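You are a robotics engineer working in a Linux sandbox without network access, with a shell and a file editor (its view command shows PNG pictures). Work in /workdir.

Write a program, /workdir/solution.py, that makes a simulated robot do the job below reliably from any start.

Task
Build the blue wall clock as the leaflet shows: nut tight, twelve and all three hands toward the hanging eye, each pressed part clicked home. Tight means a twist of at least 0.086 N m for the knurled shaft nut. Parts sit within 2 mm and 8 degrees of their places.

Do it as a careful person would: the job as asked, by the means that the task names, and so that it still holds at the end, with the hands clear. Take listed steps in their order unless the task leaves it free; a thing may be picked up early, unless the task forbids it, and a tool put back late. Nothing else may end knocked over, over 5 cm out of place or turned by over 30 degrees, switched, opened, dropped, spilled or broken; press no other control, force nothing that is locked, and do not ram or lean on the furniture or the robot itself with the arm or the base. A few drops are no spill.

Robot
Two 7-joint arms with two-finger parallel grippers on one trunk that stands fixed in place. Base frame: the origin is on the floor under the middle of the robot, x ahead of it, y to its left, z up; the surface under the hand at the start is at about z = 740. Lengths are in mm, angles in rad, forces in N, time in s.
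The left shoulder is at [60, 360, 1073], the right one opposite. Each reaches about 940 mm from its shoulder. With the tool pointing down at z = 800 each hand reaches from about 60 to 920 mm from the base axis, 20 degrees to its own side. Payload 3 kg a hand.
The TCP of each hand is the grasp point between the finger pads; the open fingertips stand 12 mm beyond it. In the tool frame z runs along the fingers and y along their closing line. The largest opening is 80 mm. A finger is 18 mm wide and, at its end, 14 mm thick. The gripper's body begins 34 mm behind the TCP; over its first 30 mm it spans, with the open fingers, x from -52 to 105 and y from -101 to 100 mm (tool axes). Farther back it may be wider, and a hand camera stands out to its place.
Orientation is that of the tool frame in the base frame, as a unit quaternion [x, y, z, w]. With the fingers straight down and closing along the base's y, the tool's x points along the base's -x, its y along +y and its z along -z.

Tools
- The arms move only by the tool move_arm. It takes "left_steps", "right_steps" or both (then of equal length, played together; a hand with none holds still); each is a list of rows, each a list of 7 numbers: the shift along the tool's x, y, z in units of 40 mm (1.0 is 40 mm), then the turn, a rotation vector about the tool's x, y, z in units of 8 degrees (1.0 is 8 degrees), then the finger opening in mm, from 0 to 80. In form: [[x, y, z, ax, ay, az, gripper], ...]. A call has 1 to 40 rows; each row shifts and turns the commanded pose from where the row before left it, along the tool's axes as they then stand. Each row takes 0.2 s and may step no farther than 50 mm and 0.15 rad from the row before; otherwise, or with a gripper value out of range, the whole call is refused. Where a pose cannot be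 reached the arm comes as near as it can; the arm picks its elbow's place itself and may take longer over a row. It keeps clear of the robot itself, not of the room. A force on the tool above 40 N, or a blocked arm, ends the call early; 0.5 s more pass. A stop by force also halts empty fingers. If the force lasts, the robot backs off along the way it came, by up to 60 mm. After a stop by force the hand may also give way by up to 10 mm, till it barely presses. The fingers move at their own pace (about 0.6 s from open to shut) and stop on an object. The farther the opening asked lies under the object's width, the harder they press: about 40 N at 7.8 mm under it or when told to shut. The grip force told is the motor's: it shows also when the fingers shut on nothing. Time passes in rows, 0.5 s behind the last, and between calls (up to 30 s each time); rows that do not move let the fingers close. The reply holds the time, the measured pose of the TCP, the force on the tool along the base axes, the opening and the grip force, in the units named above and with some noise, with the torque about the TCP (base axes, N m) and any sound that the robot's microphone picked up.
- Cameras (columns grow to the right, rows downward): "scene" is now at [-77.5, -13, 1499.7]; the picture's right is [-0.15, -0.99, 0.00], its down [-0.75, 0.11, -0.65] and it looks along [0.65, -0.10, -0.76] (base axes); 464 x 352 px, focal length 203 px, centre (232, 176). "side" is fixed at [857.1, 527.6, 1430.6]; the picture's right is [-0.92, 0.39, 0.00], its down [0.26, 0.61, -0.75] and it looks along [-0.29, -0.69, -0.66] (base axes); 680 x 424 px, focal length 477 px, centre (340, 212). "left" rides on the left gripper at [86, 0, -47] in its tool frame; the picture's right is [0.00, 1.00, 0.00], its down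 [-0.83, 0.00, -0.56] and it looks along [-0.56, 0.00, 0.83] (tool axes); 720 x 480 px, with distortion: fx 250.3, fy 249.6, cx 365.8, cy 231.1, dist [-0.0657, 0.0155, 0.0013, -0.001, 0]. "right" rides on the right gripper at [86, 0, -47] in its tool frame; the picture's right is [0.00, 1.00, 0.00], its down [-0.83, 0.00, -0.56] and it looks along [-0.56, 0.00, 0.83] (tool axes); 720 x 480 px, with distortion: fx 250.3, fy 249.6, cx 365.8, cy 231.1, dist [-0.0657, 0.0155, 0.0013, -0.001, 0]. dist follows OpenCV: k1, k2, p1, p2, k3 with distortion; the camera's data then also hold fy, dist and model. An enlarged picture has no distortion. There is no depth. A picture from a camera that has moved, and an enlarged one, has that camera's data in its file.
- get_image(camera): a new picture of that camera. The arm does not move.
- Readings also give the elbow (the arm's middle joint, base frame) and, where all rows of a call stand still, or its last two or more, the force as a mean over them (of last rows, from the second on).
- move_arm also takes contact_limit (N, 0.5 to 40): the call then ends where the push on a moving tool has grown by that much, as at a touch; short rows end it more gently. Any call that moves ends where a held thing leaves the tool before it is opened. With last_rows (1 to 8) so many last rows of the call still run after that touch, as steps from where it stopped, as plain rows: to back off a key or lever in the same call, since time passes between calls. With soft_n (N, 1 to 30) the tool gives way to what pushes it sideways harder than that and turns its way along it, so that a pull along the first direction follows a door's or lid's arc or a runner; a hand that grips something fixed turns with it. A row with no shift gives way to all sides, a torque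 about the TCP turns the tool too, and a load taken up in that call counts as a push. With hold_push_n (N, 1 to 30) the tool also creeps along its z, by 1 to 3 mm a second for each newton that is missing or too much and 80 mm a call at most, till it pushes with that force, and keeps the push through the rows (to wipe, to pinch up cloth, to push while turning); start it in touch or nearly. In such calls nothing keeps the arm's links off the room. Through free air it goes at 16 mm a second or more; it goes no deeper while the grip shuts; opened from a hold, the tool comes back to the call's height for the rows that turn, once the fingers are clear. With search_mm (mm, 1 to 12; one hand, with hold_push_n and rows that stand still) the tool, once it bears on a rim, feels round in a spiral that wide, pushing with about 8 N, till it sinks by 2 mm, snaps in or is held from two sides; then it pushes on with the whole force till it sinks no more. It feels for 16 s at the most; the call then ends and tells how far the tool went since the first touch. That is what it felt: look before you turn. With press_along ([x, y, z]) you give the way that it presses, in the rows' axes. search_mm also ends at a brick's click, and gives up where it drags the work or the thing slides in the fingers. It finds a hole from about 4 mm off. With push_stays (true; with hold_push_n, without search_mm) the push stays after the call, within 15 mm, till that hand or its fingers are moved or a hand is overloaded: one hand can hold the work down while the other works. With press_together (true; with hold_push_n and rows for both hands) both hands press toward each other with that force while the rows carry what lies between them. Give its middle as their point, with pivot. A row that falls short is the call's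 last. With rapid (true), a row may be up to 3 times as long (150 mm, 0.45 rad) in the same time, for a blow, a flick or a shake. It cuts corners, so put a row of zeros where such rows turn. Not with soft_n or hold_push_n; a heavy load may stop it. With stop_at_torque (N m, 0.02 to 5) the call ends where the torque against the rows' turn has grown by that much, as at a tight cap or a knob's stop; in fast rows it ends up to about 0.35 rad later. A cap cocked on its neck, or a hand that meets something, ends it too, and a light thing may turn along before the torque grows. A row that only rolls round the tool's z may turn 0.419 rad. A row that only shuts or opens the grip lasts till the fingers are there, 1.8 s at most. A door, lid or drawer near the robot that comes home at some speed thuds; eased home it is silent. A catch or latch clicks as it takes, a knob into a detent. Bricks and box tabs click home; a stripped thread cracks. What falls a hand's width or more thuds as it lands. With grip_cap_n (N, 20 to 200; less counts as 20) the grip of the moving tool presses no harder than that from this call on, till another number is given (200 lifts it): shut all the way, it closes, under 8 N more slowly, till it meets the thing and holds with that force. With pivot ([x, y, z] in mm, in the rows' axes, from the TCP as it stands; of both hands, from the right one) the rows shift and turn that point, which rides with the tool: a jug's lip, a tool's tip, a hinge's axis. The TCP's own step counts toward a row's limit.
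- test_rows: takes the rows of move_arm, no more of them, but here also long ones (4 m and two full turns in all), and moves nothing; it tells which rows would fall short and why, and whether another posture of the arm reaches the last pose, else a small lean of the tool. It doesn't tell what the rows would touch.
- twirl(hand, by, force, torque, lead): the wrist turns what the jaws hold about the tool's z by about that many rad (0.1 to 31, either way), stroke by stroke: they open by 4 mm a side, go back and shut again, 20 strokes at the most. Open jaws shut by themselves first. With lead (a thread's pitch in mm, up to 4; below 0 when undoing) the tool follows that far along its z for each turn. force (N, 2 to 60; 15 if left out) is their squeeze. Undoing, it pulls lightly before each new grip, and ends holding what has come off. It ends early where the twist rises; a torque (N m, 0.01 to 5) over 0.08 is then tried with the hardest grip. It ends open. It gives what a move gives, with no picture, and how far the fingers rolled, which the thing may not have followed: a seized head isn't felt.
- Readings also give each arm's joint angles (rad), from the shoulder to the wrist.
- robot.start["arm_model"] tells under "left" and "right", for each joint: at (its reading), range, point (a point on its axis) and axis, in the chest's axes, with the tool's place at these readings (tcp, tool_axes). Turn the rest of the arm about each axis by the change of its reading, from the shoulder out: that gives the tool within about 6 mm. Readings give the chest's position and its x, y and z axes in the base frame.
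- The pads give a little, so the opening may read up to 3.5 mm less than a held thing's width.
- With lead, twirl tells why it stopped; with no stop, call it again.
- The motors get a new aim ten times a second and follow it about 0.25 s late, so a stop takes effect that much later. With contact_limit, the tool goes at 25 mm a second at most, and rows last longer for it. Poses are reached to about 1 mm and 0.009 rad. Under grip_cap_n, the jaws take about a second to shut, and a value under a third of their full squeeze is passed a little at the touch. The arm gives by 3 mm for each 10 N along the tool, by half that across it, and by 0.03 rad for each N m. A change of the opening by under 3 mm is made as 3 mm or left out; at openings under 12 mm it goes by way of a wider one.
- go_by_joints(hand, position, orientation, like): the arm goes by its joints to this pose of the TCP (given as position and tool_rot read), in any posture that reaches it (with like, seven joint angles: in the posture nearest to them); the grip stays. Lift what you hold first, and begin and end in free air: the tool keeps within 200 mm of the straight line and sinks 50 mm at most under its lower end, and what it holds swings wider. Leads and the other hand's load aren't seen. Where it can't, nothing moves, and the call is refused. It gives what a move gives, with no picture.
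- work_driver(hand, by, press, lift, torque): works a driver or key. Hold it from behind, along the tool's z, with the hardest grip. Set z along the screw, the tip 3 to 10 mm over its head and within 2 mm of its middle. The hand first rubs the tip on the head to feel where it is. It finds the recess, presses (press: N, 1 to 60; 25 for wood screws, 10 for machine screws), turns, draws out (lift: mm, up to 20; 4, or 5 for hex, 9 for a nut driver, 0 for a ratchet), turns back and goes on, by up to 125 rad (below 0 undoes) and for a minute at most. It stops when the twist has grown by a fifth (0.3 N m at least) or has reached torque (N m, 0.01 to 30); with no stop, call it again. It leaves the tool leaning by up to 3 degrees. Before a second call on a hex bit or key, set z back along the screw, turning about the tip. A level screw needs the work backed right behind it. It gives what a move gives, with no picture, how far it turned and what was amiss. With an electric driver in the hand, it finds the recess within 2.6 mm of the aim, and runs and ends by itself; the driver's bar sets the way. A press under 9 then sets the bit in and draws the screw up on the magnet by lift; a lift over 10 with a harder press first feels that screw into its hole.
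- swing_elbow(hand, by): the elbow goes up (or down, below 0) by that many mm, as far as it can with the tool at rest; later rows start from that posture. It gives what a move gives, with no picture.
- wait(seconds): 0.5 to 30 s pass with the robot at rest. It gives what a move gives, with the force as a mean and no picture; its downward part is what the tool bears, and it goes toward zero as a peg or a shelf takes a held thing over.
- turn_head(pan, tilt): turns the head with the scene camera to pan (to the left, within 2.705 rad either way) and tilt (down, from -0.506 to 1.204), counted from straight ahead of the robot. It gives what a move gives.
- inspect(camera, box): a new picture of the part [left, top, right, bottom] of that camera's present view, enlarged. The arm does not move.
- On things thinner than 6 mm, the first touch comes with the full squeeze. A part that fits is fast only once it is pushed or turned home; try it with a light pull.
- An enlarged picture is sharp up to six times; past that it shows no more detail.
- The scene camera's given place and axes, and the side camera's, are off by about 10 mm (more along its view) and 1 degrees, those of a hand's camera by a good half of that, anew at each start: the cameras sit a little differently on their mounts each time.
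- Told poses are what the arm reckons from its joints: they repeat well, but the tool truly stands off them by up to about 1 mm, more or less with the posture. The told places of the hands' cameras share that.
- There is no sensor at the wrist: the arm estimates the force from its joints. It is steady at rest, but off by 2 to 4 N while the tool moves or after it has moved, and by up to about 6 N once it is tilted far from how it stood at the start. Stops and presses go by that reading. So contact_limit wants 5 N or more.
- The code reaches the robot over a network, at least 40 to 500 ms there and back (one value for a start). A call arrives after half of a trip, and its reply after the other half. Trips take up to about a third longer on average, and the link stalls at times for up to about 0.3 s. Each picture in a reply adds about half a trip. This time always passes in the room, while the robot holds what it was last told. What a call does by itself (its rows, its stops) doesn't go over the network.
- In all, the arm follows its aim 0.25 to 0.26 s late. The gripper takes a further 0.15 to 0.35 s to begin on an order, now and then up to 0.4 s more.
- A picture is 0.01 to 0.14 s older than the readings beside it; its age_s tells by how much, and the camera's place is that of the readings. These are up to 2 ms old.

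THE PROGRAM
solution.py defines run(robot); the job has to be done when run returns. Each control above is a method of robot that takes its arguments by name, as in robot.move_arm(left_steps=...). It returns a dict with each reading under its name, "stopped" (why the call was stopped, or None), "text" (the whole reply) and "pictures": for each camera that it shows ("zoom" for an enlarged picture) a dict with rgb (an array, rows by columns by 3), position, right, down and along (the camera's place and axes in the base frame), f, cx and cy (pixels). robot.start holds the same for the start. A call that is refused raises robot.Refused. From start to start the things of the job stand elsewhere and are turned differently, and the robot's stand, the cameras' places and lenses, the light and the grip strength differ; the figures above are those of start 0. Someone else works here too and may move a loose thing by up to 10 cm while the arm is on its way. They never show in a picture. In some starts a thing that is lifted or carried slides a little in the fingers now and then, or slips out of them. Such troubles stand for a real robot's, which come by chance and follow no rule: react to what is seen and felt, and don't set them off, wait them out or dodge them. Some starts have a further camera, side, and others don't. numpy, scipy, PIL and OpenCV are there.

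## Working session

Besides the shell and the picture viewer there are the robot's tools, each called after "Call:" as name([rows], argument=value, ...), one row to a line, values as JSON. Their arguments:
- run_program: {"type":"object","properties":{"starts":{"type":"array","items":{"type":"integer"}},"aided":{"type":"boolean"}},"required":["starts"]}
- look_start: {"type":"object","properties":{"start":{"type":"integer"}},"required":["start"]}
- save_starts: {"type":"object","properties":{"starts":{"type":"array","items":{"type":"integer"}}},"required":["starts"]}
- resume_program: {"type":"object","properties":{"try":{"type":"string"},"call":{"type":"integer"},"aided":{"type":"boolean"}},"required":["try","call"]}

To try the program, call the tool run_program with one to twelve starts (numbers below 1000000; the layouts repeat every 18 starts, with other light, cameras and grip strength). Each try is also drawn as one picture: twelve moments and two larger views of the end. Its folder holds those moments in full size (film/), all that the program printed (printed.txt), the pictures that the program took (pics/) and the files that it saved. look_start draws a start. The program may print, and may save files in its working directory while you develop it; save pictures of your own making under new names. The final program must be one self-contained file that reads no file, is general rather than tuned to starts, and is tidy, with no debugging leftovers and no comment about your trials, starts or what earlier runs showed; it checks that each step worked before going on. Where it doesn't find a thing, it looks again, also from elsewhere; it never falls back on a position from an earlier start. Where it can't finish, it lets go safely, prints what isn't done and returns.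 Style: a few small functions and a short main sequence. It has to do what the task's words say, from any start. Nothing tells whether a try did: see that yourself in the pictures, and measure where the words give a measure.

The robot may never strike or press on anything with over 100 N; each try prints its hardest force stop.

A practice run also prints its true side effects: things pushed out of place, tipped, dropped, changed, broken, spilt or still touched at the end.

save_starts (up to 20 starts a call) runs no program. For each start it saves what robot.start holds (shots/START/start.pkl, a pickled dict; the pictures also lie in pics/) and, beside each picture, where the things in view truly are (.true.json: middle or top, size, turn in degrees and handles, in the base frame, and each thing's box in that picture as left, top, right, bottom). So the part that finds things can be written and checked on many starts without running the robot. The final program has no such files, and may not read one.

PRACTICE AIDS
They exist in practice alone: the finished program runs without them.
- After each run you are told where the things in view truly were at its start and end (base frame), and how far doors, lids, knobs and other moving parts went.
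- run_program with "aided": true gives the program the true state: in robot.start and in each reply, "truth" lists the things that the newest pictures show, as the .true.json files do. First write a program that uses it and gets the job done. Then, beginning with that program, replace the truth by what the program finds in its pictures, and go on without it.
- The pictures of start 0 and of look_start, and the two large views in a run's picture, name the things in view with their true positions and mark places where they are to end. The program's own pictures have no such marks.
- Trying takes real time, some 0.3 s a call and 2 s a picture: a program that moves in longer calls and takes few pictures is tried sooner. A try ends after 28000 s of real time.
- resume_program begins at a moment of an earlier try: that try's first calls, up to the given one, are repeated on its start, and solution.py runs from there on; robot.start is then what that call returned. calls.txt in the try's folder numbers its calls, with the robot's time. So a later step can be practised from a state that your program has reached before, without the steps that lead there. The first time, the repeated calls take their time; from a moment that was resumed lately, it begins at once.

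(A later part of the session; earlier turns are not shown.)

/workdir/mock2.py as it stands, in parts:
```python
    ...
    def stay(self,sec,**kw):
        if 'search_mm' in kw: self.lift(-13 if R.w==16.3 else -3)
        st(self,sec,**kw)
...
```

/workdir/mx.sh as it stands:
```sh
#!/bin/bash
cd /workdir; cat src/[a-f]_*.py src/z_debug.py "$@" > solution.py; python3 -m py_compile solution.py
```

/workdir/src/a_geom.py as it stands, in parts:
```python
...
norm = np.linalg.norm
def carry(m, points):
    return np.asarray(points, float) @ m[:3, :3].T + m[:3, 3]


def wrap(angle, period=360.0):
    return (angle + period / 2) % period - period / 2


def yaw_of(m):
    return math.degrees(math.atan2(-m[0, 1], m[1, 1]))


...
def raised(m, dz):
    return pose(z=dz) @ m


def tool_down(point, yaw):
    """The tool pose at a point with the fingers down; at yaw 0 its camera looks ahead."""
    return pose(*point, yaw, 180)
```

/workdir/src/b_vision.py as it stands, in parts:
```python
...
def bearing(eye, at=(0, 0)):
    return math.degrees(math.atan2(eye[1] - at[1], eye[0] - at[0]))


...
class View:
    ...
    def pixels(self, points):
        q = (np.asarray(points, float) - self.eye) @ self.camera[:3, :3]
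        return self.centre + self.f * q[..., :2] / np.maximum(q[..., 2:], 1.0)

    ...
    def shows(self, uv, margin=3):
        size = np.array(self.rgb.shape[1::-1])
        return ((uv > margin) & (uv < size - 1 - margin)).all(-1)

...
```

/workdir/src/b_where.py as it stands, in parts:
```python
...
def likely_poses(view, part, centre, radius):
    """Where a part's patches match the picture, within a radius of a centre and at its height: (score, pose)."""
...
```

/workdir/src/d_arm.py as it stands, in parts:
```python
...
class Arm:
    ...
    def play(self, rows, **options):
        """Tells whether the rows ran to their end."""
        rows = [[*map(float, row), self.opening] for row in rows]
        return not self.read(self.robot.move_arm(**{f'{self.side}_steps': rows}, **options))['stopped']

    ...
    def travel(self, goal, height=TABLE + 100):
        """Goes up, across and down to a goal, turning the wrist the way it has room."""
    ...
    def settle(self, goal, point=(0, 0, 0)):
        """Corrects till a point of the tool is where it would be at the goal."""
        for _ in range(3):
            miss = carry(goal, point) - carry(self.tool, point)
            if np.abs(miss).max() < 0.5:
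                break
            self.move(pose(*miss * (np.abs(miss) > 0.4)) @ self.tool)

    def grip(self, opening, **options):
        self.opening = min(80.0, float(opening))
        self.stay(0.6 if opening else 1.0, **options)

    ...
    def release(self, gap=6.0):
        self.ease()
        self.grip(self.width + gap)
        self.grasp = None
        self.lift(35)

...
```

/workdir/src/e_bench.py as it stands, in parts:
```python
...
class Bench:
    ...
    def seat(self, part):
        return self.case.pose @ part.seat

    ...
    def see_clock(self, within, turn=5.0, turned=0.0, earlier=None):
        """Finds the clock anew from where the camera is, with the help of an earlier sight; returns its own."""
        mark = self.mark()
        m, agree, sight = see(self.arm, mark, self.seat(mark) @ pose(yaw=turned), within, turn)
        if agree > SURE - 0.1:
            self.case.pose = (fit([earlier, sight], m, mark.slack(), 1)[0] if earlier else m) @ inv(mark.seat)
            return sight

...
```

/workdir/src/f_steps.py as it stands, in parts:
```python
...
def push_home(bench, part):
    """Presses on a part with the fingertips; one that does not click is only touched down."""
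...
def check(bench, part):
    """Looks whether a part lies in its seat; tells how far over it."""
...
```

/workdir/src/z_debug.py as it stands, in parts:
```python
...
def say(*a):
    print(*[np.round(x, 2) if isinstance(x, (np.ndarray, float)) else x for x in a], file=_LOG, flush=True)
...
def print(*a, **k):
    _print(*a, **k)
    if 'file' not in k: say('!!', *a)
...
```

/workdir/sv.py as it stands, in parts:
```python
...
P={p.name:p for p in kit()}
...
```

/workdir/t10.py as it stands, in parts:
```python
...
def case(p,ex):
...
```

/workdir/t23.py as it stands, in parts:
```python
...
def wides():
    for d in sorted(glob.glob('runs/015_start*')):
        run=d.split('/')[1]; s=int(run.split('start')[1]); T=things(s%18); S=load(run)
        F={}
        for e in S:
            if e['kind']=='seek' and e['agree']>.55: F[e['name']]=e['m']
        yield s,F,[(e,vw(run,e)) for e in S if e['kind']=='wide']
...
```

```bash
cd /workdir; cat > t24.py <<'E'
from t23 import *
R=collections.defaultdict(list)
for s,F,W in wides():
    for e,v in W:
        p=P[e['name']]
        t=F[p.name][:3,3]
        if np.abs(t-e['centre'])[:2].max()>e['radius']-10 or not v.shows(v.pixels([t]),20)[0]: continue
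        if p.name.startswith('stud'): continue
        L=sorted(likely_poses(v,p,e['centre'],e['radius']),key=lambda q:-q[0])
        rk=[i for i,(sc,m) in enumerate(L) if norm((m[:3,3]-t)[:2])<(14 if p.size>60 else 7)]
        R[p.name].append(f"{s}:{rk[0] if rk else 'X'}({L[rk[0]][0] if rk else 0:.2f})")
for k,v in R.items(): print(k,*v)
E
time python3 t24.py
```

```text
case 36:0(0.39) 37:0(0.52) 42:0(0.49) 43:0(0.19) 43:3(0.22) 44:0(0.43) 46:0(0.55) 51:0(0.29) 53:0(0.47)
dial 36:0(0.46) 37:0(0.39) 42:0(0.33) 43:0(0.33) 44:0(0.35) 46:0(0.36) 51:0(0.51) 53:0(0.47)
rubber washer 36:0(0.77) 37:0(0.76) 42:0(0.57) 43:0(0.71) 46:0(0.79) 51:0(0.77) 53:0(0.62)
brass washer 36:0(0.90) 37:0(0.82) 42:0(0.82) 43:1(0.60) 44:1(0.54) 46:0(0.74) 51:0(0.90) 53:0(0.90)
nut 36:0(0.97) 37:0(0.84) 42:0(0.92) 43:0(0.86) 44:0(0.85) 46:0(0.87) 51:0(0.96) 53:0(0.97)
battery 36:0(0.78) 37:0(0.54) 42:0(0.49) 43:0(0.51) 44:0(0.62) 46:0(0.66) 51:0(0.66) 53:0(0.68)
movement 36:0(0.23) 37:X(0.00) 37:X(0.00) 37:0(0.22) 37:0(0.23) 42:0(0.31) 43:0(0.18) 44:0(0.29) 46:2(0.26) 53:0(0.35)
bezel 36:0(0.45) 37:0(0.43) 42:0(0.28) 43:X(0.00) 43:0(0.31) 44:X(0.00) 44:0(0.18) 46:0(0.44) 51:X(0.00) 51:0(0.34) 53:0(0.32)
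long hand 36:X(0.00) 36:0(0.82) 37:1(0.18) 42:0(0.24) 43:0(0.57) 44:0(0.41) 46:0(0.27) 51:X(0.00) 51:0(0.81) 53:X(0.00) 53:0(0.78)
sweep hand 36:0(0.62) 37:0(0.48) 37:0(0.46) 42:0(0.48) 43:0(0.33) 44:0(0.39) 46:0(0.56) 51:0(0.63) 53:0(0.47) 53:0(0.41)
short hand 36:0(0.78) 37:0(0.76) 42:0(0.73) 43:0(0.58) 44:0(0.73) 46:0(0.86) 51:0(0.83) 53:0(0.81)
real	0m41.547s
user	0m40.958s
sys	0m0.852s
```

```bash
cd /workdir; cat > y2.py <<'E'

WEIGHT_ON_NUT = 5
_sd = screw_down
def screw_down(bench, nut):
    _sd(bench, nut)
    arm = bench.arm
    axis = carry(bench.seat(nut), (0, 0, 14.5))
    start = tool_down(axis, 100 + bearing(axis, arm.shoulder))
    arm.opening = 28.0
    arm.travel(raised(start, 3), 0); arm.settle(start); arm.grip(0, grip_cap_n=200)
    bench.see_clock(4)
    for N in (5, 5, 10, 10, 20, 20, 30, 30):
        arm.stay(1.0, hold_push_n=N)
        before, t0 = yaw_of(bench.case.pose), yaw_of(arm.tool)
        arm.play([(0, 0, 0, 0, 0, 1)] * 3 + [(0,) * 6] * 3, hold_push_n=N)
        bench.see_clock(3, 20, -15)
        say('EXP N', N, 'tool', wrap(t0 - yaw_of(arm.tool)), 'clock', wrap(before - yaw_of(bench.case.pose)))
    arm.release(12)
_fa = fasten
def fasten(bench, part):
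    _fa(bench, part)
    if part.name == 'dial':
        part.clicks = True
        push_home(bench, part); say('EXP dial click', part.home)
        part.clicks = False
        check(bench, part)
E
./mx.sh y2.py
```

```text
(no output)
```

Call:
run_program(starts=[12,3,4,9,14,15])

```text
start 12: the program ran to its end; ended at 573 s after 475 calls; force stops 0; side effects: none; picture: runs/016_start12/film.png
truly, at the start (base frame, mm): wooden clock case middle [607.0, 100.0, 751.0], turned -76.0 degrees; rubber shaft washer middle [418.0, 298.0, 760.0], turned -88.0 degrees; blue dial pan middle [610.0, 314.0, 760.0], turned -72.0 degrees; brass shaft washer middle [421.0, 243.0, 760.0], turned -88.0 degrees; quartz clock movement middle [412.0, 58.0, 759.0], turned -92.0 degrees; clock battery middle [374.0, 274.0, 756.0], turned 109.0 degrees; knurled shaft nut middle [423.0, 189.0, 762.0], turned -88.0 degrees; hour stud middle [392.0, -21.0, 761.0], turned -90.0 degrees; hour stud middle [348.0, -21.0, 761.0], turned -90.0 degrees; hour stud middle [392.0, -65.0, 761.0], turned -90.0 degrees; hour stud middle [348.0, -65.0, 761.0], turned -90.0 degrees; short clock hand middle [362.0, -118.0, 760.0], turned -90.0 degrees; long clock hand middle [371.0, -173.0, 760.0], turned -90.0 degrees; sweep hand middle [367.0, -228.0, 761.0], turned -90.0 degrees; glazed clock bezel middle [522.0, -114.0, 747.0], turned -94.0 degrees; dial rest middle [610.0, 314.0, 746.0], turned -72.0 degrees
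truly, at the end (base frame, mm): wooden clock case middle [606.0, 100.0, 751.0], turned -76.0 degrees; rubber shaft washer middle [593.0, 97.0, 763.0], turned -104.0 degrees; blue dial pan middle [592.0, 96.0, 772.0], turned -76.0 degrees; brass shaft washer middle [421.0, 243.0, 760.0], turned -88.0 degrees; quartz clock movement middle [597.0, 98.0, 764.0], turned -76.0 degrees; clock battery middle [574.0, 92.0, 754.0], turned -77.0 degrees; knurled shaft nut middle [423.0, 189.0, 762.0], turned -88.0 degrees; hour stud middle [392.0, -21.0, 761.0], turned -90.0 degrees; hour stud middle [348.0, -21.0, 761.0], turned -90.0 degrees; hour stud middle [392.0, -65.0, 761.0], turned -90.0 degrees; hour stud middle [348.0, -65.0, 761.0], turned -90.0 degrees; short clock hand middle [362.0, -118.0, 760.0], turned -90.0 degrees; long clock hand middle [371.0, -173.0, 760.0], turned -90.0 degrees; sweep hand middle [367.0, -228.0, 761.0], turned -90.0 degrees; glazed clock bezel middle [522.0, -114.0, 747.0], turned -94.0 degrees; knurled pillar nut middle [535.0, -523.0, 827.0], turned -90.0 degrees
dial: the movement is not to be seen
dial: the movement is not to be seen
dial: the movement is not to be seen
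dial: the movement is not to be seen
dial: the movement is not to be seen
dial: the movement is not to be seen
dial: the movement is not to be seen
Stopped: the dial is not fast in its place. Not built in: dial, brass washer, nut, stud at 12, stud at 3, stud at 6, stud at 9, short hand, long hand, sweep hand, bezel

start 3: the program ran to its end; ended at 410 s after 464 calls; force stops 0; side effects: none; picture: runs/016_start3/film.png
truly, at the start (base frame, mm): wooden clock case middle [571.0, 8.0, 751.0], turned -94.0 degrees; rubber shaft washer middle [407.0, 195.0, 760.0], turned -90.0 degrees; blue dial pan middle [556.0, 197.0, 760.0], turned -81.0 degrees; brass shaft washer middle [407.0, 140.0, 760.0], turned -90.0 degrees; quartz clock movement middle [407.0, -16.0, 759.0], turned 170.0 degrees; clock battery middle [321.0, 297.0, 747.0], turned 7.0 degrees; knurled shaft nut middle [407.0, 85.0, 762.0], turned -90.0 degrees; hour stud middle [393.0, -142.0, 761.0], turned -78.0 degrees; hour stud middle [350.0, -151.0, 761.0], turned -78.0 degrees; hour stud middle [402.0, -185.0, 761.0], turned -78.0 degrees; hour stud middle [359.0, -194.0, 761.0], turned -78.0 degrees; short clock hand middle [384.0, -243.0, 760.0], turned -78.0 degrees; long clock hand middle [404.0, -295.0, 760.0], turned -78.0 degrees; sweep hand middle [412.0, -350.0, 761.0], turned -78.0 degrees; glazed clock bezel middle [568.0, -237.0, 747.0], turned -92.0 degrees; hands board middle [394.0, -256.0, 750.0], turned -78.0 degrees
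truly, at the end (base frame, mm): wooden clock case middle [571.0, 8.0, 751.0], turned -94.0 degrees; rubber shaft washer middle [557.0, 9.0, 763.0], turned -94.0 degrees; blue dial pan middle [558.0, 9.0, 772.0], turned -94.0 degrees; brass shaft washer middle [407.0, 140.0, 760.0], turned -90.0 degrees; quartz clock movement middle [563.0, 8.0, 764.0], turned -94.0 degrees; clock battery middle [539.0, 10.0, 754.0], turned -94.0 degrees; knurled shaft nut middle [407.0, 85.0, 762.0], turned -90.0 degrees; hour stud middle [393.0, -142.0, 761.0], turned -78.0 degrees; hour stud middle [350.0, -151.0, 761.0], turned -78.0 degrees; hour stud middle [402.0, -185.0, 761.0], turned -78.0 degrees; hour stud middle [359.0, -194.0, 761.0], turned -78.0 degrees; short clock hand middle [384.0, -243.0, 760.0], turned -78.0 degrees; long clock hand middle [404.0, -295.0, 760.0], turned -78.0 degrees; sweep hand middle [412.0, -350.0, 761.0], turned -78.0 degrees; glazed clock bezel middle [568.0, -237.0, 747.0], turned -92.0 degrees; damaged dark wheel middle [470.0, -520.0, 787.0], turned -90.0 degrees
battery: the left arm did not get through
dial: the movement is not to be seen
dial: the movement is not to be seen
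dial: the movement is not to be seen
dial: the movement is not to be seen
dial: the movement is not to be seen
dial: the movement is not to be seen
dial: the movement is not to be seen
Stopped: the dial is not fast in its place. Not built in: dial, brass washer, nut, stud at 12, stud at 3, stud at 6, stud at 9, short hand, long hand, sweep hand, bezel

start 4: the program ran to its end; ended at 201 s after 187 calls; force stops 0; side effects: bc cell is still touched; picture: runs/016_start4/film.png
truly, at the start (base frame, mm): wooden clock case middle [646.0, -2.0, 751.0], turned -87.0 degrees; rubber shaft washer middle [465.0, 188.0, 760.0], turned -92.0 degrees; blue dial pan middle [612.0, 159.0, 760.0], turned -101.0 degrees; brass shaft washer middle [463.0, 133.0, 760.0], turned -92.0 degrees; quartz clock movement middle [640.0, -161.0, 759.0], turned -174.0 degrees; clock battery middle [403.0, 152.0, 747.0], turned -97.0 degrees; knurled shaft nut middle [462.0, 78.0, 762.0], turned -92.0 degrees; hour stud middle [473.0, -64.0, 761.0], turned -89.0 degrees; hour stud middle [429.0, -65.0, 761.0], turned -89.0 degrees; hour stud middle [474.0, -108.0, 761.0], turned -89.0 degrees; hour stud middle [430.0, -109.0, 761.0], turned -89.0 degrees; short clock hand middle [446.0, -161.0, 760.0], turned -89.0 degrees; long clock hand middle [456.0, -216.0, 760.0], turned -89.0 degrees; sweep hand middle [453.0, -271.0, 761.0], turned -89.0 degrees; glazed clock bezel middle [716.0, -326.0, 747.0], turned 23.0 degrees; dial rest middle [612.0, 159.0, 746.0], turned -101.0 degrees
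truly, at the end (base frame, mm): wooden clock case middle [646.0, -2.0, 751.0], turned -87.0 degrees; rubber shaft washer middle [466.0, 188.0, 760.0], turned -92.0 degrees; blue dial pan middle [612.0, 159.0, 760.0], turned -101.0 degrees; brass shaft washer middle [464.0, 133.0, 760.0], turned -92.0 degrees; quartz clock movement middle [637.0, -3.0, 764.0], turned -88.0 degrees; clock battery middle [423.0, -520.0, 1067.0], turned -89.0 degrees; knurled shaft nut middle [462.0, 78.0, 762.0], turned -92.0 degrees; hour stud middle [473.0, -64.0, 761.0], turned -89.0 degrees; hour stud middle [429.0, -65.0, 761.0], turned -89.0 degrees; hour stud middle [474.0, -108.0, 761.0], turned -89.0 degrees; hour stud middle [430.0, -109.0, 761.0], turned -89.0 degrees; short clock hand middle [446.0, -161.0, 760.0], turned -89.0 degrees; long clock hand middle [456.0, -216.0, 760.0], turned -89.0 degrees; sweep hand middle [453.0, -271.0, 761.0], turned -89.0 degrees; glazed clock bezel middle [716.0, -326.0, 747.0], turned 23.0 degrees; damaged dark wheel middle [520.0, -520.0, 787.0], turned -90.0 degrees
battery: the fingers do not get down beside it
battery: the fingers do not get down beside it
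battery: the clock is not where it was
battery: the clock is not where it was
battery: the clock is not where it was
battery: the clock is not where it was
battery: the clock is not where it was
Stopped: the battery is not fast in its place. Not built in: battery, rubber washer, dial, brass washer, nut, stud at 12, stud at 3, stud at 6, stud at 9, short hand, long hand, sweep hand, bezel

start 9: the program ran to its end; ended at 571 s after 547 calls; force stops 0; side effects: none; picture: runs/016_start9/film.png
truly, at the start (base frame, mm): wooden clock case middle [701.0, 29.0, 751.0], turned -82.0 degrees; rubber shaft washer middle [501.0, 265.0, 760.0], turned -80.0 degrees; blue dial pan middle [707.0, 220.0, 760.0], turned -92.0 degrees; brass shaft washer middle [510.0, 211.0, 760.0], turned -80.0 degrees; quartz clock movement middle [697.0, 349.0, 759.0], turned -69.0 degrees; clock battery middle [426.0, 389.0, 747.0], turned -97.0 degrees; knurled shaft nut middle [520.0, 157.0, 762.0], turned -80.0 degrees; hour stud middle [560.0, 47.0, 761.0], turned -91.0 degrees; hour stud middle [516.0, 47.0, 761.0], turned -91.0 degrees; hour stud middle [559.0, 3.0, 761.0], turned -91.0 degrees; hour stud middle [515.0, 3.0, 761.0], turned -91.0 degrees; short clock hand middle [529.0, -50.0, 760.0], turned -91.0 degrees; long clock hand middle [537.0, -105.0, 760.0], turned -91.0 degrees; sweep hand middle [532.0, -160.0, 761.0], turned -91.0 degrees; glazed clock bezel middle [690.0, -172.0, 747.0], turned 75.0 degrees; washer board middle [503.0, 255.0, 750.0], turned -80.0 degrees
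truly, at the end (base frame, mm): wooden clock case middle [704.0, 32.0, 751.0], turned -81.0 degrees; rubber shaft washer middle [691.0, 30.0, 763.0], turned -82.0 degrees; blue dial pan middle [691.0, 30.0, 772.0], turned -81.0 degrees; brass shaft washer middle [511.0, 210.0, 760.0], turned -81.0 degrees; quartz clock movement middle [696.0, 31.0, 764.0], turned -81.0 degrees; clock battery middle [672.0, 27.0, 754.0], turned -80.0 degrees; knurled shaft nut middle [520.0, 156.0, 762.0], turned -81.0 degrees; hour stud middle [560.0, 47.0, 761.0], turned -91.0 degrees; hour stud middle [516.0, 47.0, 761.0], turned -91.0 degrees; hour stud middle [559.0, 3.0, 761.0], turned -91.0 degrees; hour stud middle [515.0, 3.0, 761.0], turned -91.0 degrees; short clock hand middle [529.0, -50.0, 760.0], turned -91.0 degrees; long clock hand middle [537.0, -105.0, 760.0], turned -91.0 degrees; sweep hand middle [532.0, -160.0, 761.0], turned -91.0 degrees; glazed clock bezel middle [690.0, -172.0, 747.0], turned 75.0 degrees; damaged dark wheel middle [570.0, -470.0, 787.0], turned -90.0 degrees
battery: the fingers do not get down beside it
battery: the fingers do not get down beside it
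dial: the movement is not to be seen
dial: the movement is not to be seen
dial: the movement is not to be seen
dial: the movement is not to be seen
dial: the movement is not to be seen
dial: the movement is not to be seen
dial: the movement is not to be seen
Stopped: the dial is not fast in its place. Not built in: dial, brass washer, nut, stud at 12, stud at 3, stud at 6, stud at 9, short hand, long hand, sweep hand, bezel

start 14: the program ran to its end; ended at 182 s after 177 calls; force stops 0; side effects: bc cell is still touched; picture: runs/016_start14/film.png
truly, at the start (base frame, mm): wooden clock case middle [726.0, 147.0, 751.0], turned -80.0 degrees; rubber shaft washer middle [538.0, 376.0, 760.0], turned -83.0 degrees; blue dial pan middle [719.0, 362.0, 760.0], turned -82.0 degrees; brass shaft washer middle [545.0, 322.0, 760.0], turned -83.0 degrees; quartz clock movement middle [568.0, 159.0, 759.0], turned 147.0 degrees; clock battery middle [604.0, 460.0, 747.0], turned -176.0 degrees; knurled shaft nut middle [552.0, 267.0, 762.0], turned -83.0 degrees; hour stud middle [561.0, 25.0, 761.0], turned -95.0 degrees; hour stud middle [518.0, 29.0, 761.0], turned -95.0 degrees; hour stud middle [558.0, -19.0, 761.0], turned -95.0 degrees; hour stud middle [514.0, -15.0, 761.0], turned -95.0 degrees; short clock hand middle [524.0, -69.0, 760.0], turned -95.0 degrees; long clock hand middle [529.0, -125.0, 760.0], turned -95.0 degrees; sweep hand middle [521.0, -179.0, 761.0], turned -95.0 degrees; glazed clock bezel middle [763.0, -111.0, 747.0], turned 162.0 degrees; hands board middle [530.0, -85.0, 750.0], turned -95.0 degrees
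truly, at the end (base frame, mm): wooden clock case middle [728.0, 144.0, 751.0], turned -80.0 degrees; rubber shaft washer middle [537.0, 376.0, 760.0], turned -83.0 degrees; blue dial pan middle [719.0, 362.0, 760.0], turned -82.0 degrees; brass shaft washer middle [545.0, 322.0, 760.0], turned -83.0 degrees; quartz clock movement middle [719.0, 143.0, 764.0], turned -80.0 degrees; clock battery middle [417.0, 521.0, 1067.0], turned -89.0 degrees; knurled shaft nut middle [552.0, 267.0, 762.0], turned -83.0 degrees; hour stud middle [561.0, 25.0, 761.0], turned -95.0 degrees; hour stud middle [518.0, 29.0, 761.0], turned -95.0 degrees; hour stud middle [558.0, -19.0, 761.0], turned -95.0 degrees; hour stud middle [514.0, -15.0, 761.0], turned -95.0 degrees; short clock hand middle [524.0, -69.0, 760.0], turned -95.0 degrees; long clock hand middle [529.0, -125.0, 760.0], turned -95.0 degrees; sweep hand middle [521.0, -179.0, 761.0], turned -95.0 degrees; glazed clock bezel middle [763.0, -111.0, 747.0], turned 162.0 degrees; knurled pillar nut middle [685.0, -473.0, 827.0], turned -90.0 degrees
battery: it is not where it was
battery: the clock is not where it was
battery: the clock is not where it was
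battery: the clock is not where it was
battery: the clock is not where it was
battery: the clock is not where it was
battery: the clock is not where it was
Stopped: the battery is not fast in its place. Not built in: battery, rubber washer, dial, brass washer, nut, stud at 12, stud at 3, stud at 6, stud at 9, short hand, long hand, sweep hand, bezel

start 15: the program ran to its end; ended at 535 s after 526 calls; force stops 0; side effects: none; picture: runs/016_start15/film.png
truly, at the start (base frame, mm): wooden clock case middle [639.0, -44.0, 751.0], turned -88.0 degrees; rubber shaft washer middle [458.0, 231.0, 760.0], turned -91.0 degrees; blue dial pan middle [605.0, 179.0, 760.0], turned -83.0 degrees; brass shaft washer middle [457.0, 176.0, 760.0], turned -91.0 degrees; quartz clock movement middle [430.0, -7.0, 759.0], turned -138.0 degrees; clock battery middle [559.0, 321.0, 747.0], turned 39.0 degrees; knurled shaft nut middle [456.0, 121.0, 762.0], turned -91.0 degrees; hour stud middle [469.0, -115.0, 761.0], turned -82.0 degrees; hour stud middle [426.0, -121.0, 761.0], turned -82.0 degrees; hour stud middle [476.0, -158.0, 761.0], turned -82.0 degrees; hour stud middle [432.0, -164.0, 761.0], turned -82.0 degrees; short clock hand middle [454.0, -215.0, 760.0], turned -82.0 degrees; long clock hand middle [470.0, -268.0, 760.0], turned -82.0 degrees; sweep hand middle [475.0, -323.0, 761.0], turned -82.0 degrees; glazed clock bezel middle [730.0, -268.0, 747.0], turned 84.0 degrees; dial rest middle [605.0, 179.0, 746.0], turned -83.0 degrees
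truly, at the end (base frame, mm): wooden clock case middle [639.0, -44.0, 751.0], turned -88.0 degrees; rubber shaft washer middle [625.0, -45.0, 763.0], turned -118.0 degrees; blue dial pan middle [625.0, -44.0, 772.0], turned -88.0 degrees; brass shaft washer middle [457.0, 176.0, 760.0], turned -91.0 degrees; quartz clock movement middle [630.0, -44.0, 764.0], turned -88.0 degrees; clock battery middle [606.0, -45.0, 755.0], turned -88.0 degrees; knurled shaft nut middle [456.0, 121.0, 762.0], turned -91.0 degrees; hour stud middle [469.0, -115.0, 761.0], turned -82.0 degrees; hour stud middle [426.0, -121.0, 761.0], turned -82.0 degrees; hour stud middle [476.0, -158.0, 761.0], turned -82.0 degrees; hour stud middle [432.0, -164.0, 761.0], turned -82.0 degrees; short clock hand middle [454.0, -215.0, 760.0], turned -82.0 degrees; long clock hand middle [470.0, -268.0, 760.0], turned -82.0 degrees; sweep hand middle [475.0, -323.0, 761.0], turned -82.0 degrees; glazed clock bezel middle [730.0, -268.0, 747.0], turned 84.0 degrees; knurled pillar nut middle [585.0, -573.0, 827.0], turned -90.0 degrees
movement: the left arm did not get through
movement: it is not where it was
dial: the movement is not to be seen
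dial: the movement is not to be seen
dial: the movement is not to be seen
dial: the movement is not to be seen
dial: the movement is not to be seen
dial: the movement is not to be seen
dial: the movement is not to be seen
Stopped: the dial is not fast in its place. Not built in: dial, brass washer, nut, stud at 12, stud at 3, stud at 6, stud at 9, short hand, long hand, sweep hand, bezel
```

```bash
cd /workdir; ls runs/016_start4; awk '/build_in movement/,0' runs/016_start4/log.txt | cut -c1-190 | head -110
```

```text
calls.txt
film
film.png
log.txt
pics
printed.txt
seen.pkl
solution.py
states.pkl
==== #74 build_in movement clock [633.27 -3.94 740.27 | -87.7 -0.0 0.0]
==== #74 grab movement clock [633.27 -3.94 740.27 | -87.7 -0.0 0.0]
  #75 t71.1 l [416.60 519.50 1079.80 | 0.6 -0.3 0.1] w79.7/80 g0 F -0.6 -2.6 -0.9 Mz -0.07  | 
  #76 t74.5 r [694.00 -160.70 835.30 | 6.3 -0.2 -0.0] w24.0/24 g0 F 0.6 1.0 0.9 Mz -0.03  | 
see#77 grab movement [640.00 -156.30 740.50 | -173.6 -0.0 0.0] q0.86 moved [-0.74 -1.36 0.52 | 0.2 -0.0 0.0] 2.4s
  #78 t76.3 r [640.00 -156.90 795.40 | 6.3 -0.3 -0.0] w24.0/24 g0 F 1.3 0.2 -0.3 Mz 0.0  | 
see#79 grab movement [640.29 -156.40 740.96 | -173.6 0.0 0.0] q0.86 moved [-0.28 0.13 0.46 | -0.0 0.0 -0.0] 2.8s
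  #80 t77.6 r [640.00 -156.70 783.30 | 6.3 -0.2 -0.0] w24.0/24 g0 F 0.7 1.6 0.1 Mz 0.01  | 
  #81 t79.3 r [639.90 -156.60 771.00 | 6.3 -0.2 -0.0] w24.0/24 g0 F 0.0 0.8 1.0 Mz 0.07 contact=8 | 
  #82 t81.3 r [639.80 -156.50 770.90 | 6.3 -0.2 -0.0] w6.7/0 g46 F 0.0 0.8 1.0 Mz 0.06 grip_ca=200.0 | 
  #83 t82.6 r [639.80 -156.60 770.90 | 6.3 -0.2 -0.0] w6.7/0 g46 F -0.1 0.8 1.2 Mz 0.06  | 
   grabbed [640.00 -156.36 740.56 | -173.6 0.0 0.0] cost 65 right
hand#84 movement [0.13 0.17 -30.16 | -179.5 -0.3 0.1] q0.71 was [0.10 0.22 -30.35 | -179.9 -0.2 -0.0]
  #85 t84.2 r [639.90 -156.60 779.40 | 6.3 -0.2 -0.0] w6.7/0 g46 F 0.4 2.1 -2.1 Mz -0.06  | 
  #86 t85.3 r [640.20 -156.90 814.30 | 6.3 -0.2 -0.0] w6.7/0 g46 F 0.3 1.2 -1.7 Mz 0.01  | 
==== #86 insert movement clock [633.27 -3.94 740.27 | -87.7 -0.0 0.0]
  #87 t88.8 r [649.80 34.80 869.20 | 91.5 0.3 0.3] w6.7/0 g46 F -0.2 0.1 -1.1 Mz -0.08  | 
see#88 see_clock case [633.34 -2.93 740.25 | -87.6 -0.0 -0.0] q0.87 moved [-1.00 0.11 -0.02 | 0.0 0.0 0.0] 3.8s
hand#89 movement [0.16 0.21 -30.16 | -179.5 -0.2 0.0] q0.67 was [0.13 0.17 -30.16 | -179.5 -0.3 0.1]
  #90 t91.0 r [633.30 -3.00 791.90 | 91.9 -0.2 -0.2] w6.7/0 g46 F 0.2 1.2 -0.3 Mz -0.09  | 
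see#91 see_clock case [633.35 -3.16 740.77 | -87.5 0.0 0.0] q0.58 moved [0.23 0.01 0.52 | 0.1 0.0 0.0] 3.1s
  #92 t92.2 r [633.90 -2.80 786.30 | 91.9 0.2 0.3] w6.7/0 g46 F 0.5 0.8 -0.7 Mz 0.04  | 
   off after settle [-0.32 0.16 11.19 | 0.0 -0.4 -0.3]
  #93 t94.8 r [633.60 -3.00 777.20 | 91.9 0.2 0.3] w6.7/0 g46 F 0.9 0.6 1.3 Mz -0.09 contact=6 | stopped in row 9 (right hand): the force on the tool changed by as much as was asked; the com
   off after lower [-0.13 -0.15 2.09 | 0.0 -0.4 -0.3]
  #94 t95.7 r [633.60 -3.00 777.20 | 91.9 0.2 0.3] w6.7/0 g46 F 1.0 0.9 1.4 Mz -0.09  | 
  #95 t97.2 r [633.60 -3.00 777.20 | 91.9 0.2 0.3] w12.5/13 g0 F 1.0 0.6 1.0 Mz -0.08  | 
  #96 t98.3 r [633.40 -3.00 812.20 | 91.9 0.2 0.3] w12.5/13 g0 F 0.2 1.1 -2.2 Mz -0.15  | 
==== #96 push_home movement clock [633.37 -3.07 740.65 | -87.6 0.0 0.0]
  #97 t101.8 r [688.30 -1.20 870.20 | 2.2 -0.5 0.2] w12.5/13 g0 F -0.2 1.7 -1.0 Mz 0.06  | 
see#98 see_clock case [633.29 -3.18 740.66 | -87.6 0.0 0.0] q0.77 moved [0.11 -0.08 0.01 | -0.0 0.0 -0.0] 3.2s
  #99 t103.6 r [632.80 -3.70 799.30 | 2.7 0.1 -0.2] w12.5/13 g0 F -0.6 1.3 -0.7 Mz 0.02  | 
  #100 t104.5 r [634.10 -3.70 787.80 | 2.7 0.1 -0.1] w12.5/13 g0 F -0.7 0.5 -0.7 Mz 0.0  | 
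  #101 t105.4 r [632.60 -2.60 787.30 | 2.7 0.1 -0.2] w12.5/13 g0 F -0.1 0.1 -0.3 Mz 0.03  | 
  #102 t106.3 r [633.80 -3.70 787.70 | 2.7 0.2 -0.2] w12.5/13 g0 F 0.0 1.3 0.2 Mz -0.01  | 
  #103 t109.1 r [634.10 -3.30 776.40 | 2.7 0.2 -0.2] w12.5/13 g0 F 0.2 0.9 0.8 Mz -0.05 contact=6 | stopped in row 10 (right hand): the force on the tool changed by as much as was asked; the
   tips after lower [0.20 0.76 19.44 | 90.3 0.2 -0.2]
  #104 t110.0 r [633.90 -3.20 776.30 | 2.7 0.0 -0.1] w12.5/13 g0 F 0.5 0.4 3.6 Mz -0.01  | 
  #105 t110.9 r [634.00 -3.30 776.20 | 2.7 -0.1 -0.0] w12.5/13 g0 F -0.5 0.8 8.6 Mz -0.02  | 
  #106 t111.8 r [634.10 -3.30 776.20 | 2.9 -0.1 -0.0] w12.5/13 g0 F -2.2 -0.3 12.4 Mz 0.01  | 
  #107 t112.7 r [634.00 -3.20 776.20 | 2.9 -0.2 -0.0] w12.5/13 g0 F -1.5 -0.8 16.0 Mz 0.0  | 
  #108 t113.6 r [634.10 -3.20 776.10 | 2.9 -0.2 -0.0] w12.5/13 g0 F -3.1 -2.1 20.2 Mz 0.03  | 
  #109 t114.5 r [634.00 -3.20 776.00 | 2.7 -0.3 0.1] w12.5/13 g0 F -2.7 -1.7 24.8 Mz 0.0  | 
  #110 t115.4 r [633.70 -3.50 775.10 | 2.7 -0.3 -0.0] w12.5/13 g0 F -4.2 -2.0 26.9 Mz 0.04  | heard: snap
   tips after press [0.34 0.47 18.14 | 90.3 -0.3 -0.0]
  #111 t116.3 r [633.70 -3.50 775.10 | 2.7 -0.3 -0.0] w12.5/13 g0 F -3.1 -1.1 26.7 Mz 0.02  | 
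  #112 t117.6 r [633.70 -3.50 775.10 | 2.7 -0.3 -0.0] w12.5/13 g0 F 4.0 3.4 11.1 Mz 0.02  | 
  #113 t118.5 r [632.80 -3.90 775.10 | 2.7 -0.1 -0.0] w12.5/13 g0 F 3.6 2.3 5.8 Mz -0.07  | 
  #114 t119.4 r [632.20 -4.20 775.20 | 2.7 0.0 -0.1] w12.7/13 g0 F 1.1 1.7 4.7 Mz -0.08  | 
  #115 t120.5 r [631.40 -4.10 807.90 | 2.7 0.1 -0.2] w12.5/13 g0 F 0.5 0.6 -1.0 Mz -0.06  | 
==== #115 check movement clock [633.29 -3.18 740.66 | -87.6 0.0 0.0]
see#116 see_clock case [633.23 -3.30 740.81 | -87.6 0.0 0.0] q0.68 moved [0.12 -0.06 0.14 | -0.0 0.0 0.0] 1.7s
see#117 check movement [633.33 -3.43 745.56 | -87.6 0.0 0.0] q0.76 moved [0.13 0.09 -1.55 | -0.0 -0.0 0.0] 2.4s
   check z 0.45
==== #117 build_in battery clock [633.23 -3.30 740.81 | -87.6 0.0 0.0]
==== #117 grab battery clock [633.23 -3.30 740.81 | -87.6 0.0 0.0]
  #118 t124.8 r [410.20 206.40 822.50 | 82.0 -0.2 0.0] w23.5/24 g0 F 0.4 -0.1 0.2 Mz -0.04  | 
see#119 grab battery [404.16 153.12 747.05 | -96.7 -6.6 0.0] q0.90 moved [-1.54 1.52 2.53 | 1.2 -8.8 -0.0] 2.4s
  #120 t126.8 r [402.40 138.40 781.20 | 83.3 6.6 0.3] w23.5/24 g0 F 1.1 0.9 -0.8 Mz -0.22  | 
see#121 grab battery [404.18 153.81 747.36 | -96.6 -2.2 0.0] q0.70 moved [-0.65 -0.06 0.39 | 0.0 4.4 0.0] 2.5s
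  #122 t128.0 r [402.60 138.60 770.90 | 83.4 6.6 0.2] w23.5/24 g0 F 0.0 1.2 -0.3 Mz 0.0  | 
  #123 t128.9 r [402.60 138.60 771.00 | 83.4 6.6 0.2] w23.5/24 g0 F 0.0 1.1 -0.6 Mz -0.01  | 
  #124 t129.8 r [402.40 138.60 769.90 | 83.4 6.6 0.2] w23.5/24 g0 F 0.0 1.8 -0.2 Mz 0.0  | 
  #125 t131.6 r [402.60 138.90 762.90 | 83.3 6.5 -0.1] w23.5/24 g0 F -0.4 2.2 -0.7 Mz -0.1 contact=8 | stopped in row 5 (right hand): the force on the tool changed by as much as was asked; t
!! battery: the fingers do not get down beside it
  #126 t132.5 r [402.70 139.30 762.90 | 83.3 6.6 0.0] w23.5/24 g0 F -0.4 1.7 -0.7 Mz -0.08  | 
  #127 t134.2 r [402.80 139.20 762.90 | 83.3 6.6 0.0] w29.5/30 g0 F -0.2 1.7 -0.6 Mz -0.08  | 
  #128 t135.3 r [402.90 138.90 798.00 | 83.3 6.5 -0.1] w29.5/30 g0 F 0.1 1.3 -1.6 Mz 0.03  | 
==== #128 grab battery clock [633.23 -3.30 740.81 | -87.6 0.0 0.0]
  #129 t137.0 r [409.80 208.40 824.40 | 83.4 0.3 0.2] w23.5/24 g0 F -0.3 1.7 0.5 Mz 0.04  | 
see#130 grab battery [404.17 153.09 747.49 | -96.6 -7.3 0.0] q0.88 moved [0.18 0.06 0.70 | 0.0 -1.2 0.0] 2.5s
  #131 t138.9 r [406.60 169.90 778.10 | 83.8 7.1 0.0] w23.5/24 g0 F 0.3 0.6 -1.2 Mz -0.02  | 
see#132 grab battery [404.23 153.75 747.73 | -96.5 -3.1 0.0] q0.64 moved [-0.63 -0.02 0.31 | 0.1 4.2 0.0] 3.1s
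  #133 t140.1 r [405.80 170.10 767.40 | 83.9 7.1 -0.1] w23.5/24 g0 F 1.0 1.7 0.3 Mz -0.06  | 
  #134 t141.0 r [405.70 169.20 767.80 | 83.8 7.1 -0.1] w23.5/24 g0 F 1.3 2.3 -0.1 Mz -0.13  | 
  #135 t142.5 r [406.10 169.60 762.90 | 83.8 7.1 -0.1] w23.5/24 g0 F 0.9 1.3 -0.3 Mz 0.0 contact=8 | stopped in row 4 (right hand): the force on the tool changed by as much as was asked; the
!! battery: the fingers do not get down beside it
  #136 t143.4 r [406.10 169.60 762.90 | 83.8 7.1 -0.1] w23.5/24 g0 F 0.7 1.2 -0.3 Mz 0.0  | 
  #137 t144.9 r [405.90 169.10 762.90 | 83.8 7.1 -0.1] w29.5/30 g0 F 0.7 1.4 -0.6 Mz 0.01  | 
  #138 t146.0 r [405.30 169.10 798.20 | 83.8 7.0 -0.1] w29.5/30 g0 F 0.7 1.3 -2.3 Mz -0.17  | 
==== #138 grab battery clock [633.23 -3.30 740.81 | -87.6 0.0 0.0]
  #139 t149.5 r [458.30 148.00 825.10 | -6.5 0.2 -0.4] w61.7/62 g0 F 0.8 1.7 -1.1 Mz -0.16  | 
see#140 grab battery [404.21 151.93 746.98 | -97.0 -0.7 0.0] q0.86 moved [1.20 0.20 -0.42 | -0.5 6.0 -0.1] 3.6s
  #141 t151.5 r [401.40 152.00 781.40 | -7.0 -0.2 -0.7] w61.7/62 g0 F 0.0 1.7 0.0 Mz 0.1  | 
see#142 grab battery [404.55 151.98 747.66 | -98.5 -1.1 0.0] q0.79 moved [-0.09 0.34 0.68 | -1.5 -0.4 -0.0] 2.4s
  #143 t152.7 r [401.80 152.20 771.30 | -7.0 -0.2 -0.7] w61.7/62 g0 F -1.5 1.2 0.3 Mz 0.17  | 
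  #144 t153.6 r [400.30 152.30 771.40 | -7.0 -0.2 -0.7] w61.7/62 g0 F -0.3 1.5 -0.2 Mz 0.13  | 
  #145 t154.5 r [401.80 152.20 771.20 | -7.0 -0.2 -0.7] w61.7/62 g0 F -0.5 1.5 -0.3 Mz 0.11  | 
  #146 t156.2 r [401.80 152.60 758.40 | -7.0 -0.2 -0.7] w61.7/62 g0 F -0.5 0.7 0.2 Mz 0.1 contact=8 | 
  #147 t158.3 r [401.80 152.60 758.50 | -7.0 -0.1 -0.6] w49.0/0 g46 F -0.5 0.7 0.2 Mz 0.09 grip_ca=200.0 | 
  #148 t159.6 r [401.90 152.60 758.50 | -7.0 -0.1 -0.6] w49.0/0 g46 F -0.4 0.7 -0.1 Mz 0.09  | 
   grabbed [404.18 151.95 747.17 | -97.4 0.0 0.0] cost 97 right
hand#149 battery [2.26 -0.32 -10.40 | -90.8 0.1 -0.2] q0.71 was [2.31 -0.26 -11.34 | -90.4 0.6 -0.2]
  #150 t161.3 r [401.90 152.60 767.10 | -7.0 -0.2 -0.7] w49.0/0 g46 F 0.4 1.4 -2.3 Mz 0.02  | 
  #151 t162.3 r [401.90 152.20 802.70 | -7.0 -0.2 -0.7] w49.0/0 g46 F 0.8 0.8 -2.1 Mz 0.06  | 
==== #151 insert battery clock [633.23 -3.30 740.81 | -87.6 0.0 0.0]
  #152 t165.4 r [693.60 -0.80 841.20 | 2.9 -0.1 -0.0] w49.0/0 g46 F 0.4 2.0 -0.4 Mz -0.01  | 
see#153 see_clock movement [633.44 -3.20 745.59 | -87.6 0.0 0.0] q0.92 moved [-0.10 0.22 0.48 | 0.0 -0.0 -0.0] 2.5s
hand#154 battery [8.87 1.25 -14.37 | -89.9 0.1 14.8] q0.49 was [2.26 -0.32 -10.40 | -90.8 0.1 -0.2]
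  #155 t167.7 r [609.60 -5.60 795.80 | 2.4 14.8 -0.4] w49.0/0 g46 F -0.4 2.7 -0.7 Mz -0.11  | 
see#156 see_clock movement [633.31 -3.47 745.67 | -86.6 0.0 0.0] q0.22 moved [0.27 -0.15 0.09 | 1.0 -0.0 -0.0] 3.9s
!! battery: the clock is not where it was
  #157 t168.9 r [610.10 -5.70 796.00 | 2.4 14.6 -0.4] w49.0/0 g45 F 0.0 2.8 -0.8 Mz -0.08  | 
  #158 t170.0 r [609.70 -5.50 825.90 | 2.4 15.1 -0.3] w49.0/0 g46 F 0.1 0.8 -1.7 Mz -0.06  | 
==== #158 insert battery clock [633.44 -3.20 741.29 | -87.6 0.0 0.0]
  #159 t171.9 r [695.10 -1.20 842.00 | 2.4 -0.3 0.2] w49.0/0 g46 F -0.7 0.7 -0.6 Mz 0.04  | 
see#160 see_clock movement [633.37 -3.39 745.21 | -87.6 0.0 0.0] q0.92 moved [0.19 -0.08 -0.38 | -0.0 -0.0 0.0] 2.0s
hand#161 battery [8.87 1.28 -14.38 | -89.7 0.3 14.8] q0.49 was [8.87 1.25 -14.37 | -89.9 0.1 14.8]
  #162 t174.4 r [610.00 -4.80 795.70 | 2.4 15.0 -0.7] w49.0/0 g45 F 0.7 0.9 -0.7 Mz 0.05  | 
see#163 see_clock movement [632.94 -3.45 745.67 | -87.3 0.0 0.0] q0.25 moved [0.04 -0.43 0.46 | 0.3 -0.0 -0.0] 2.0s
```

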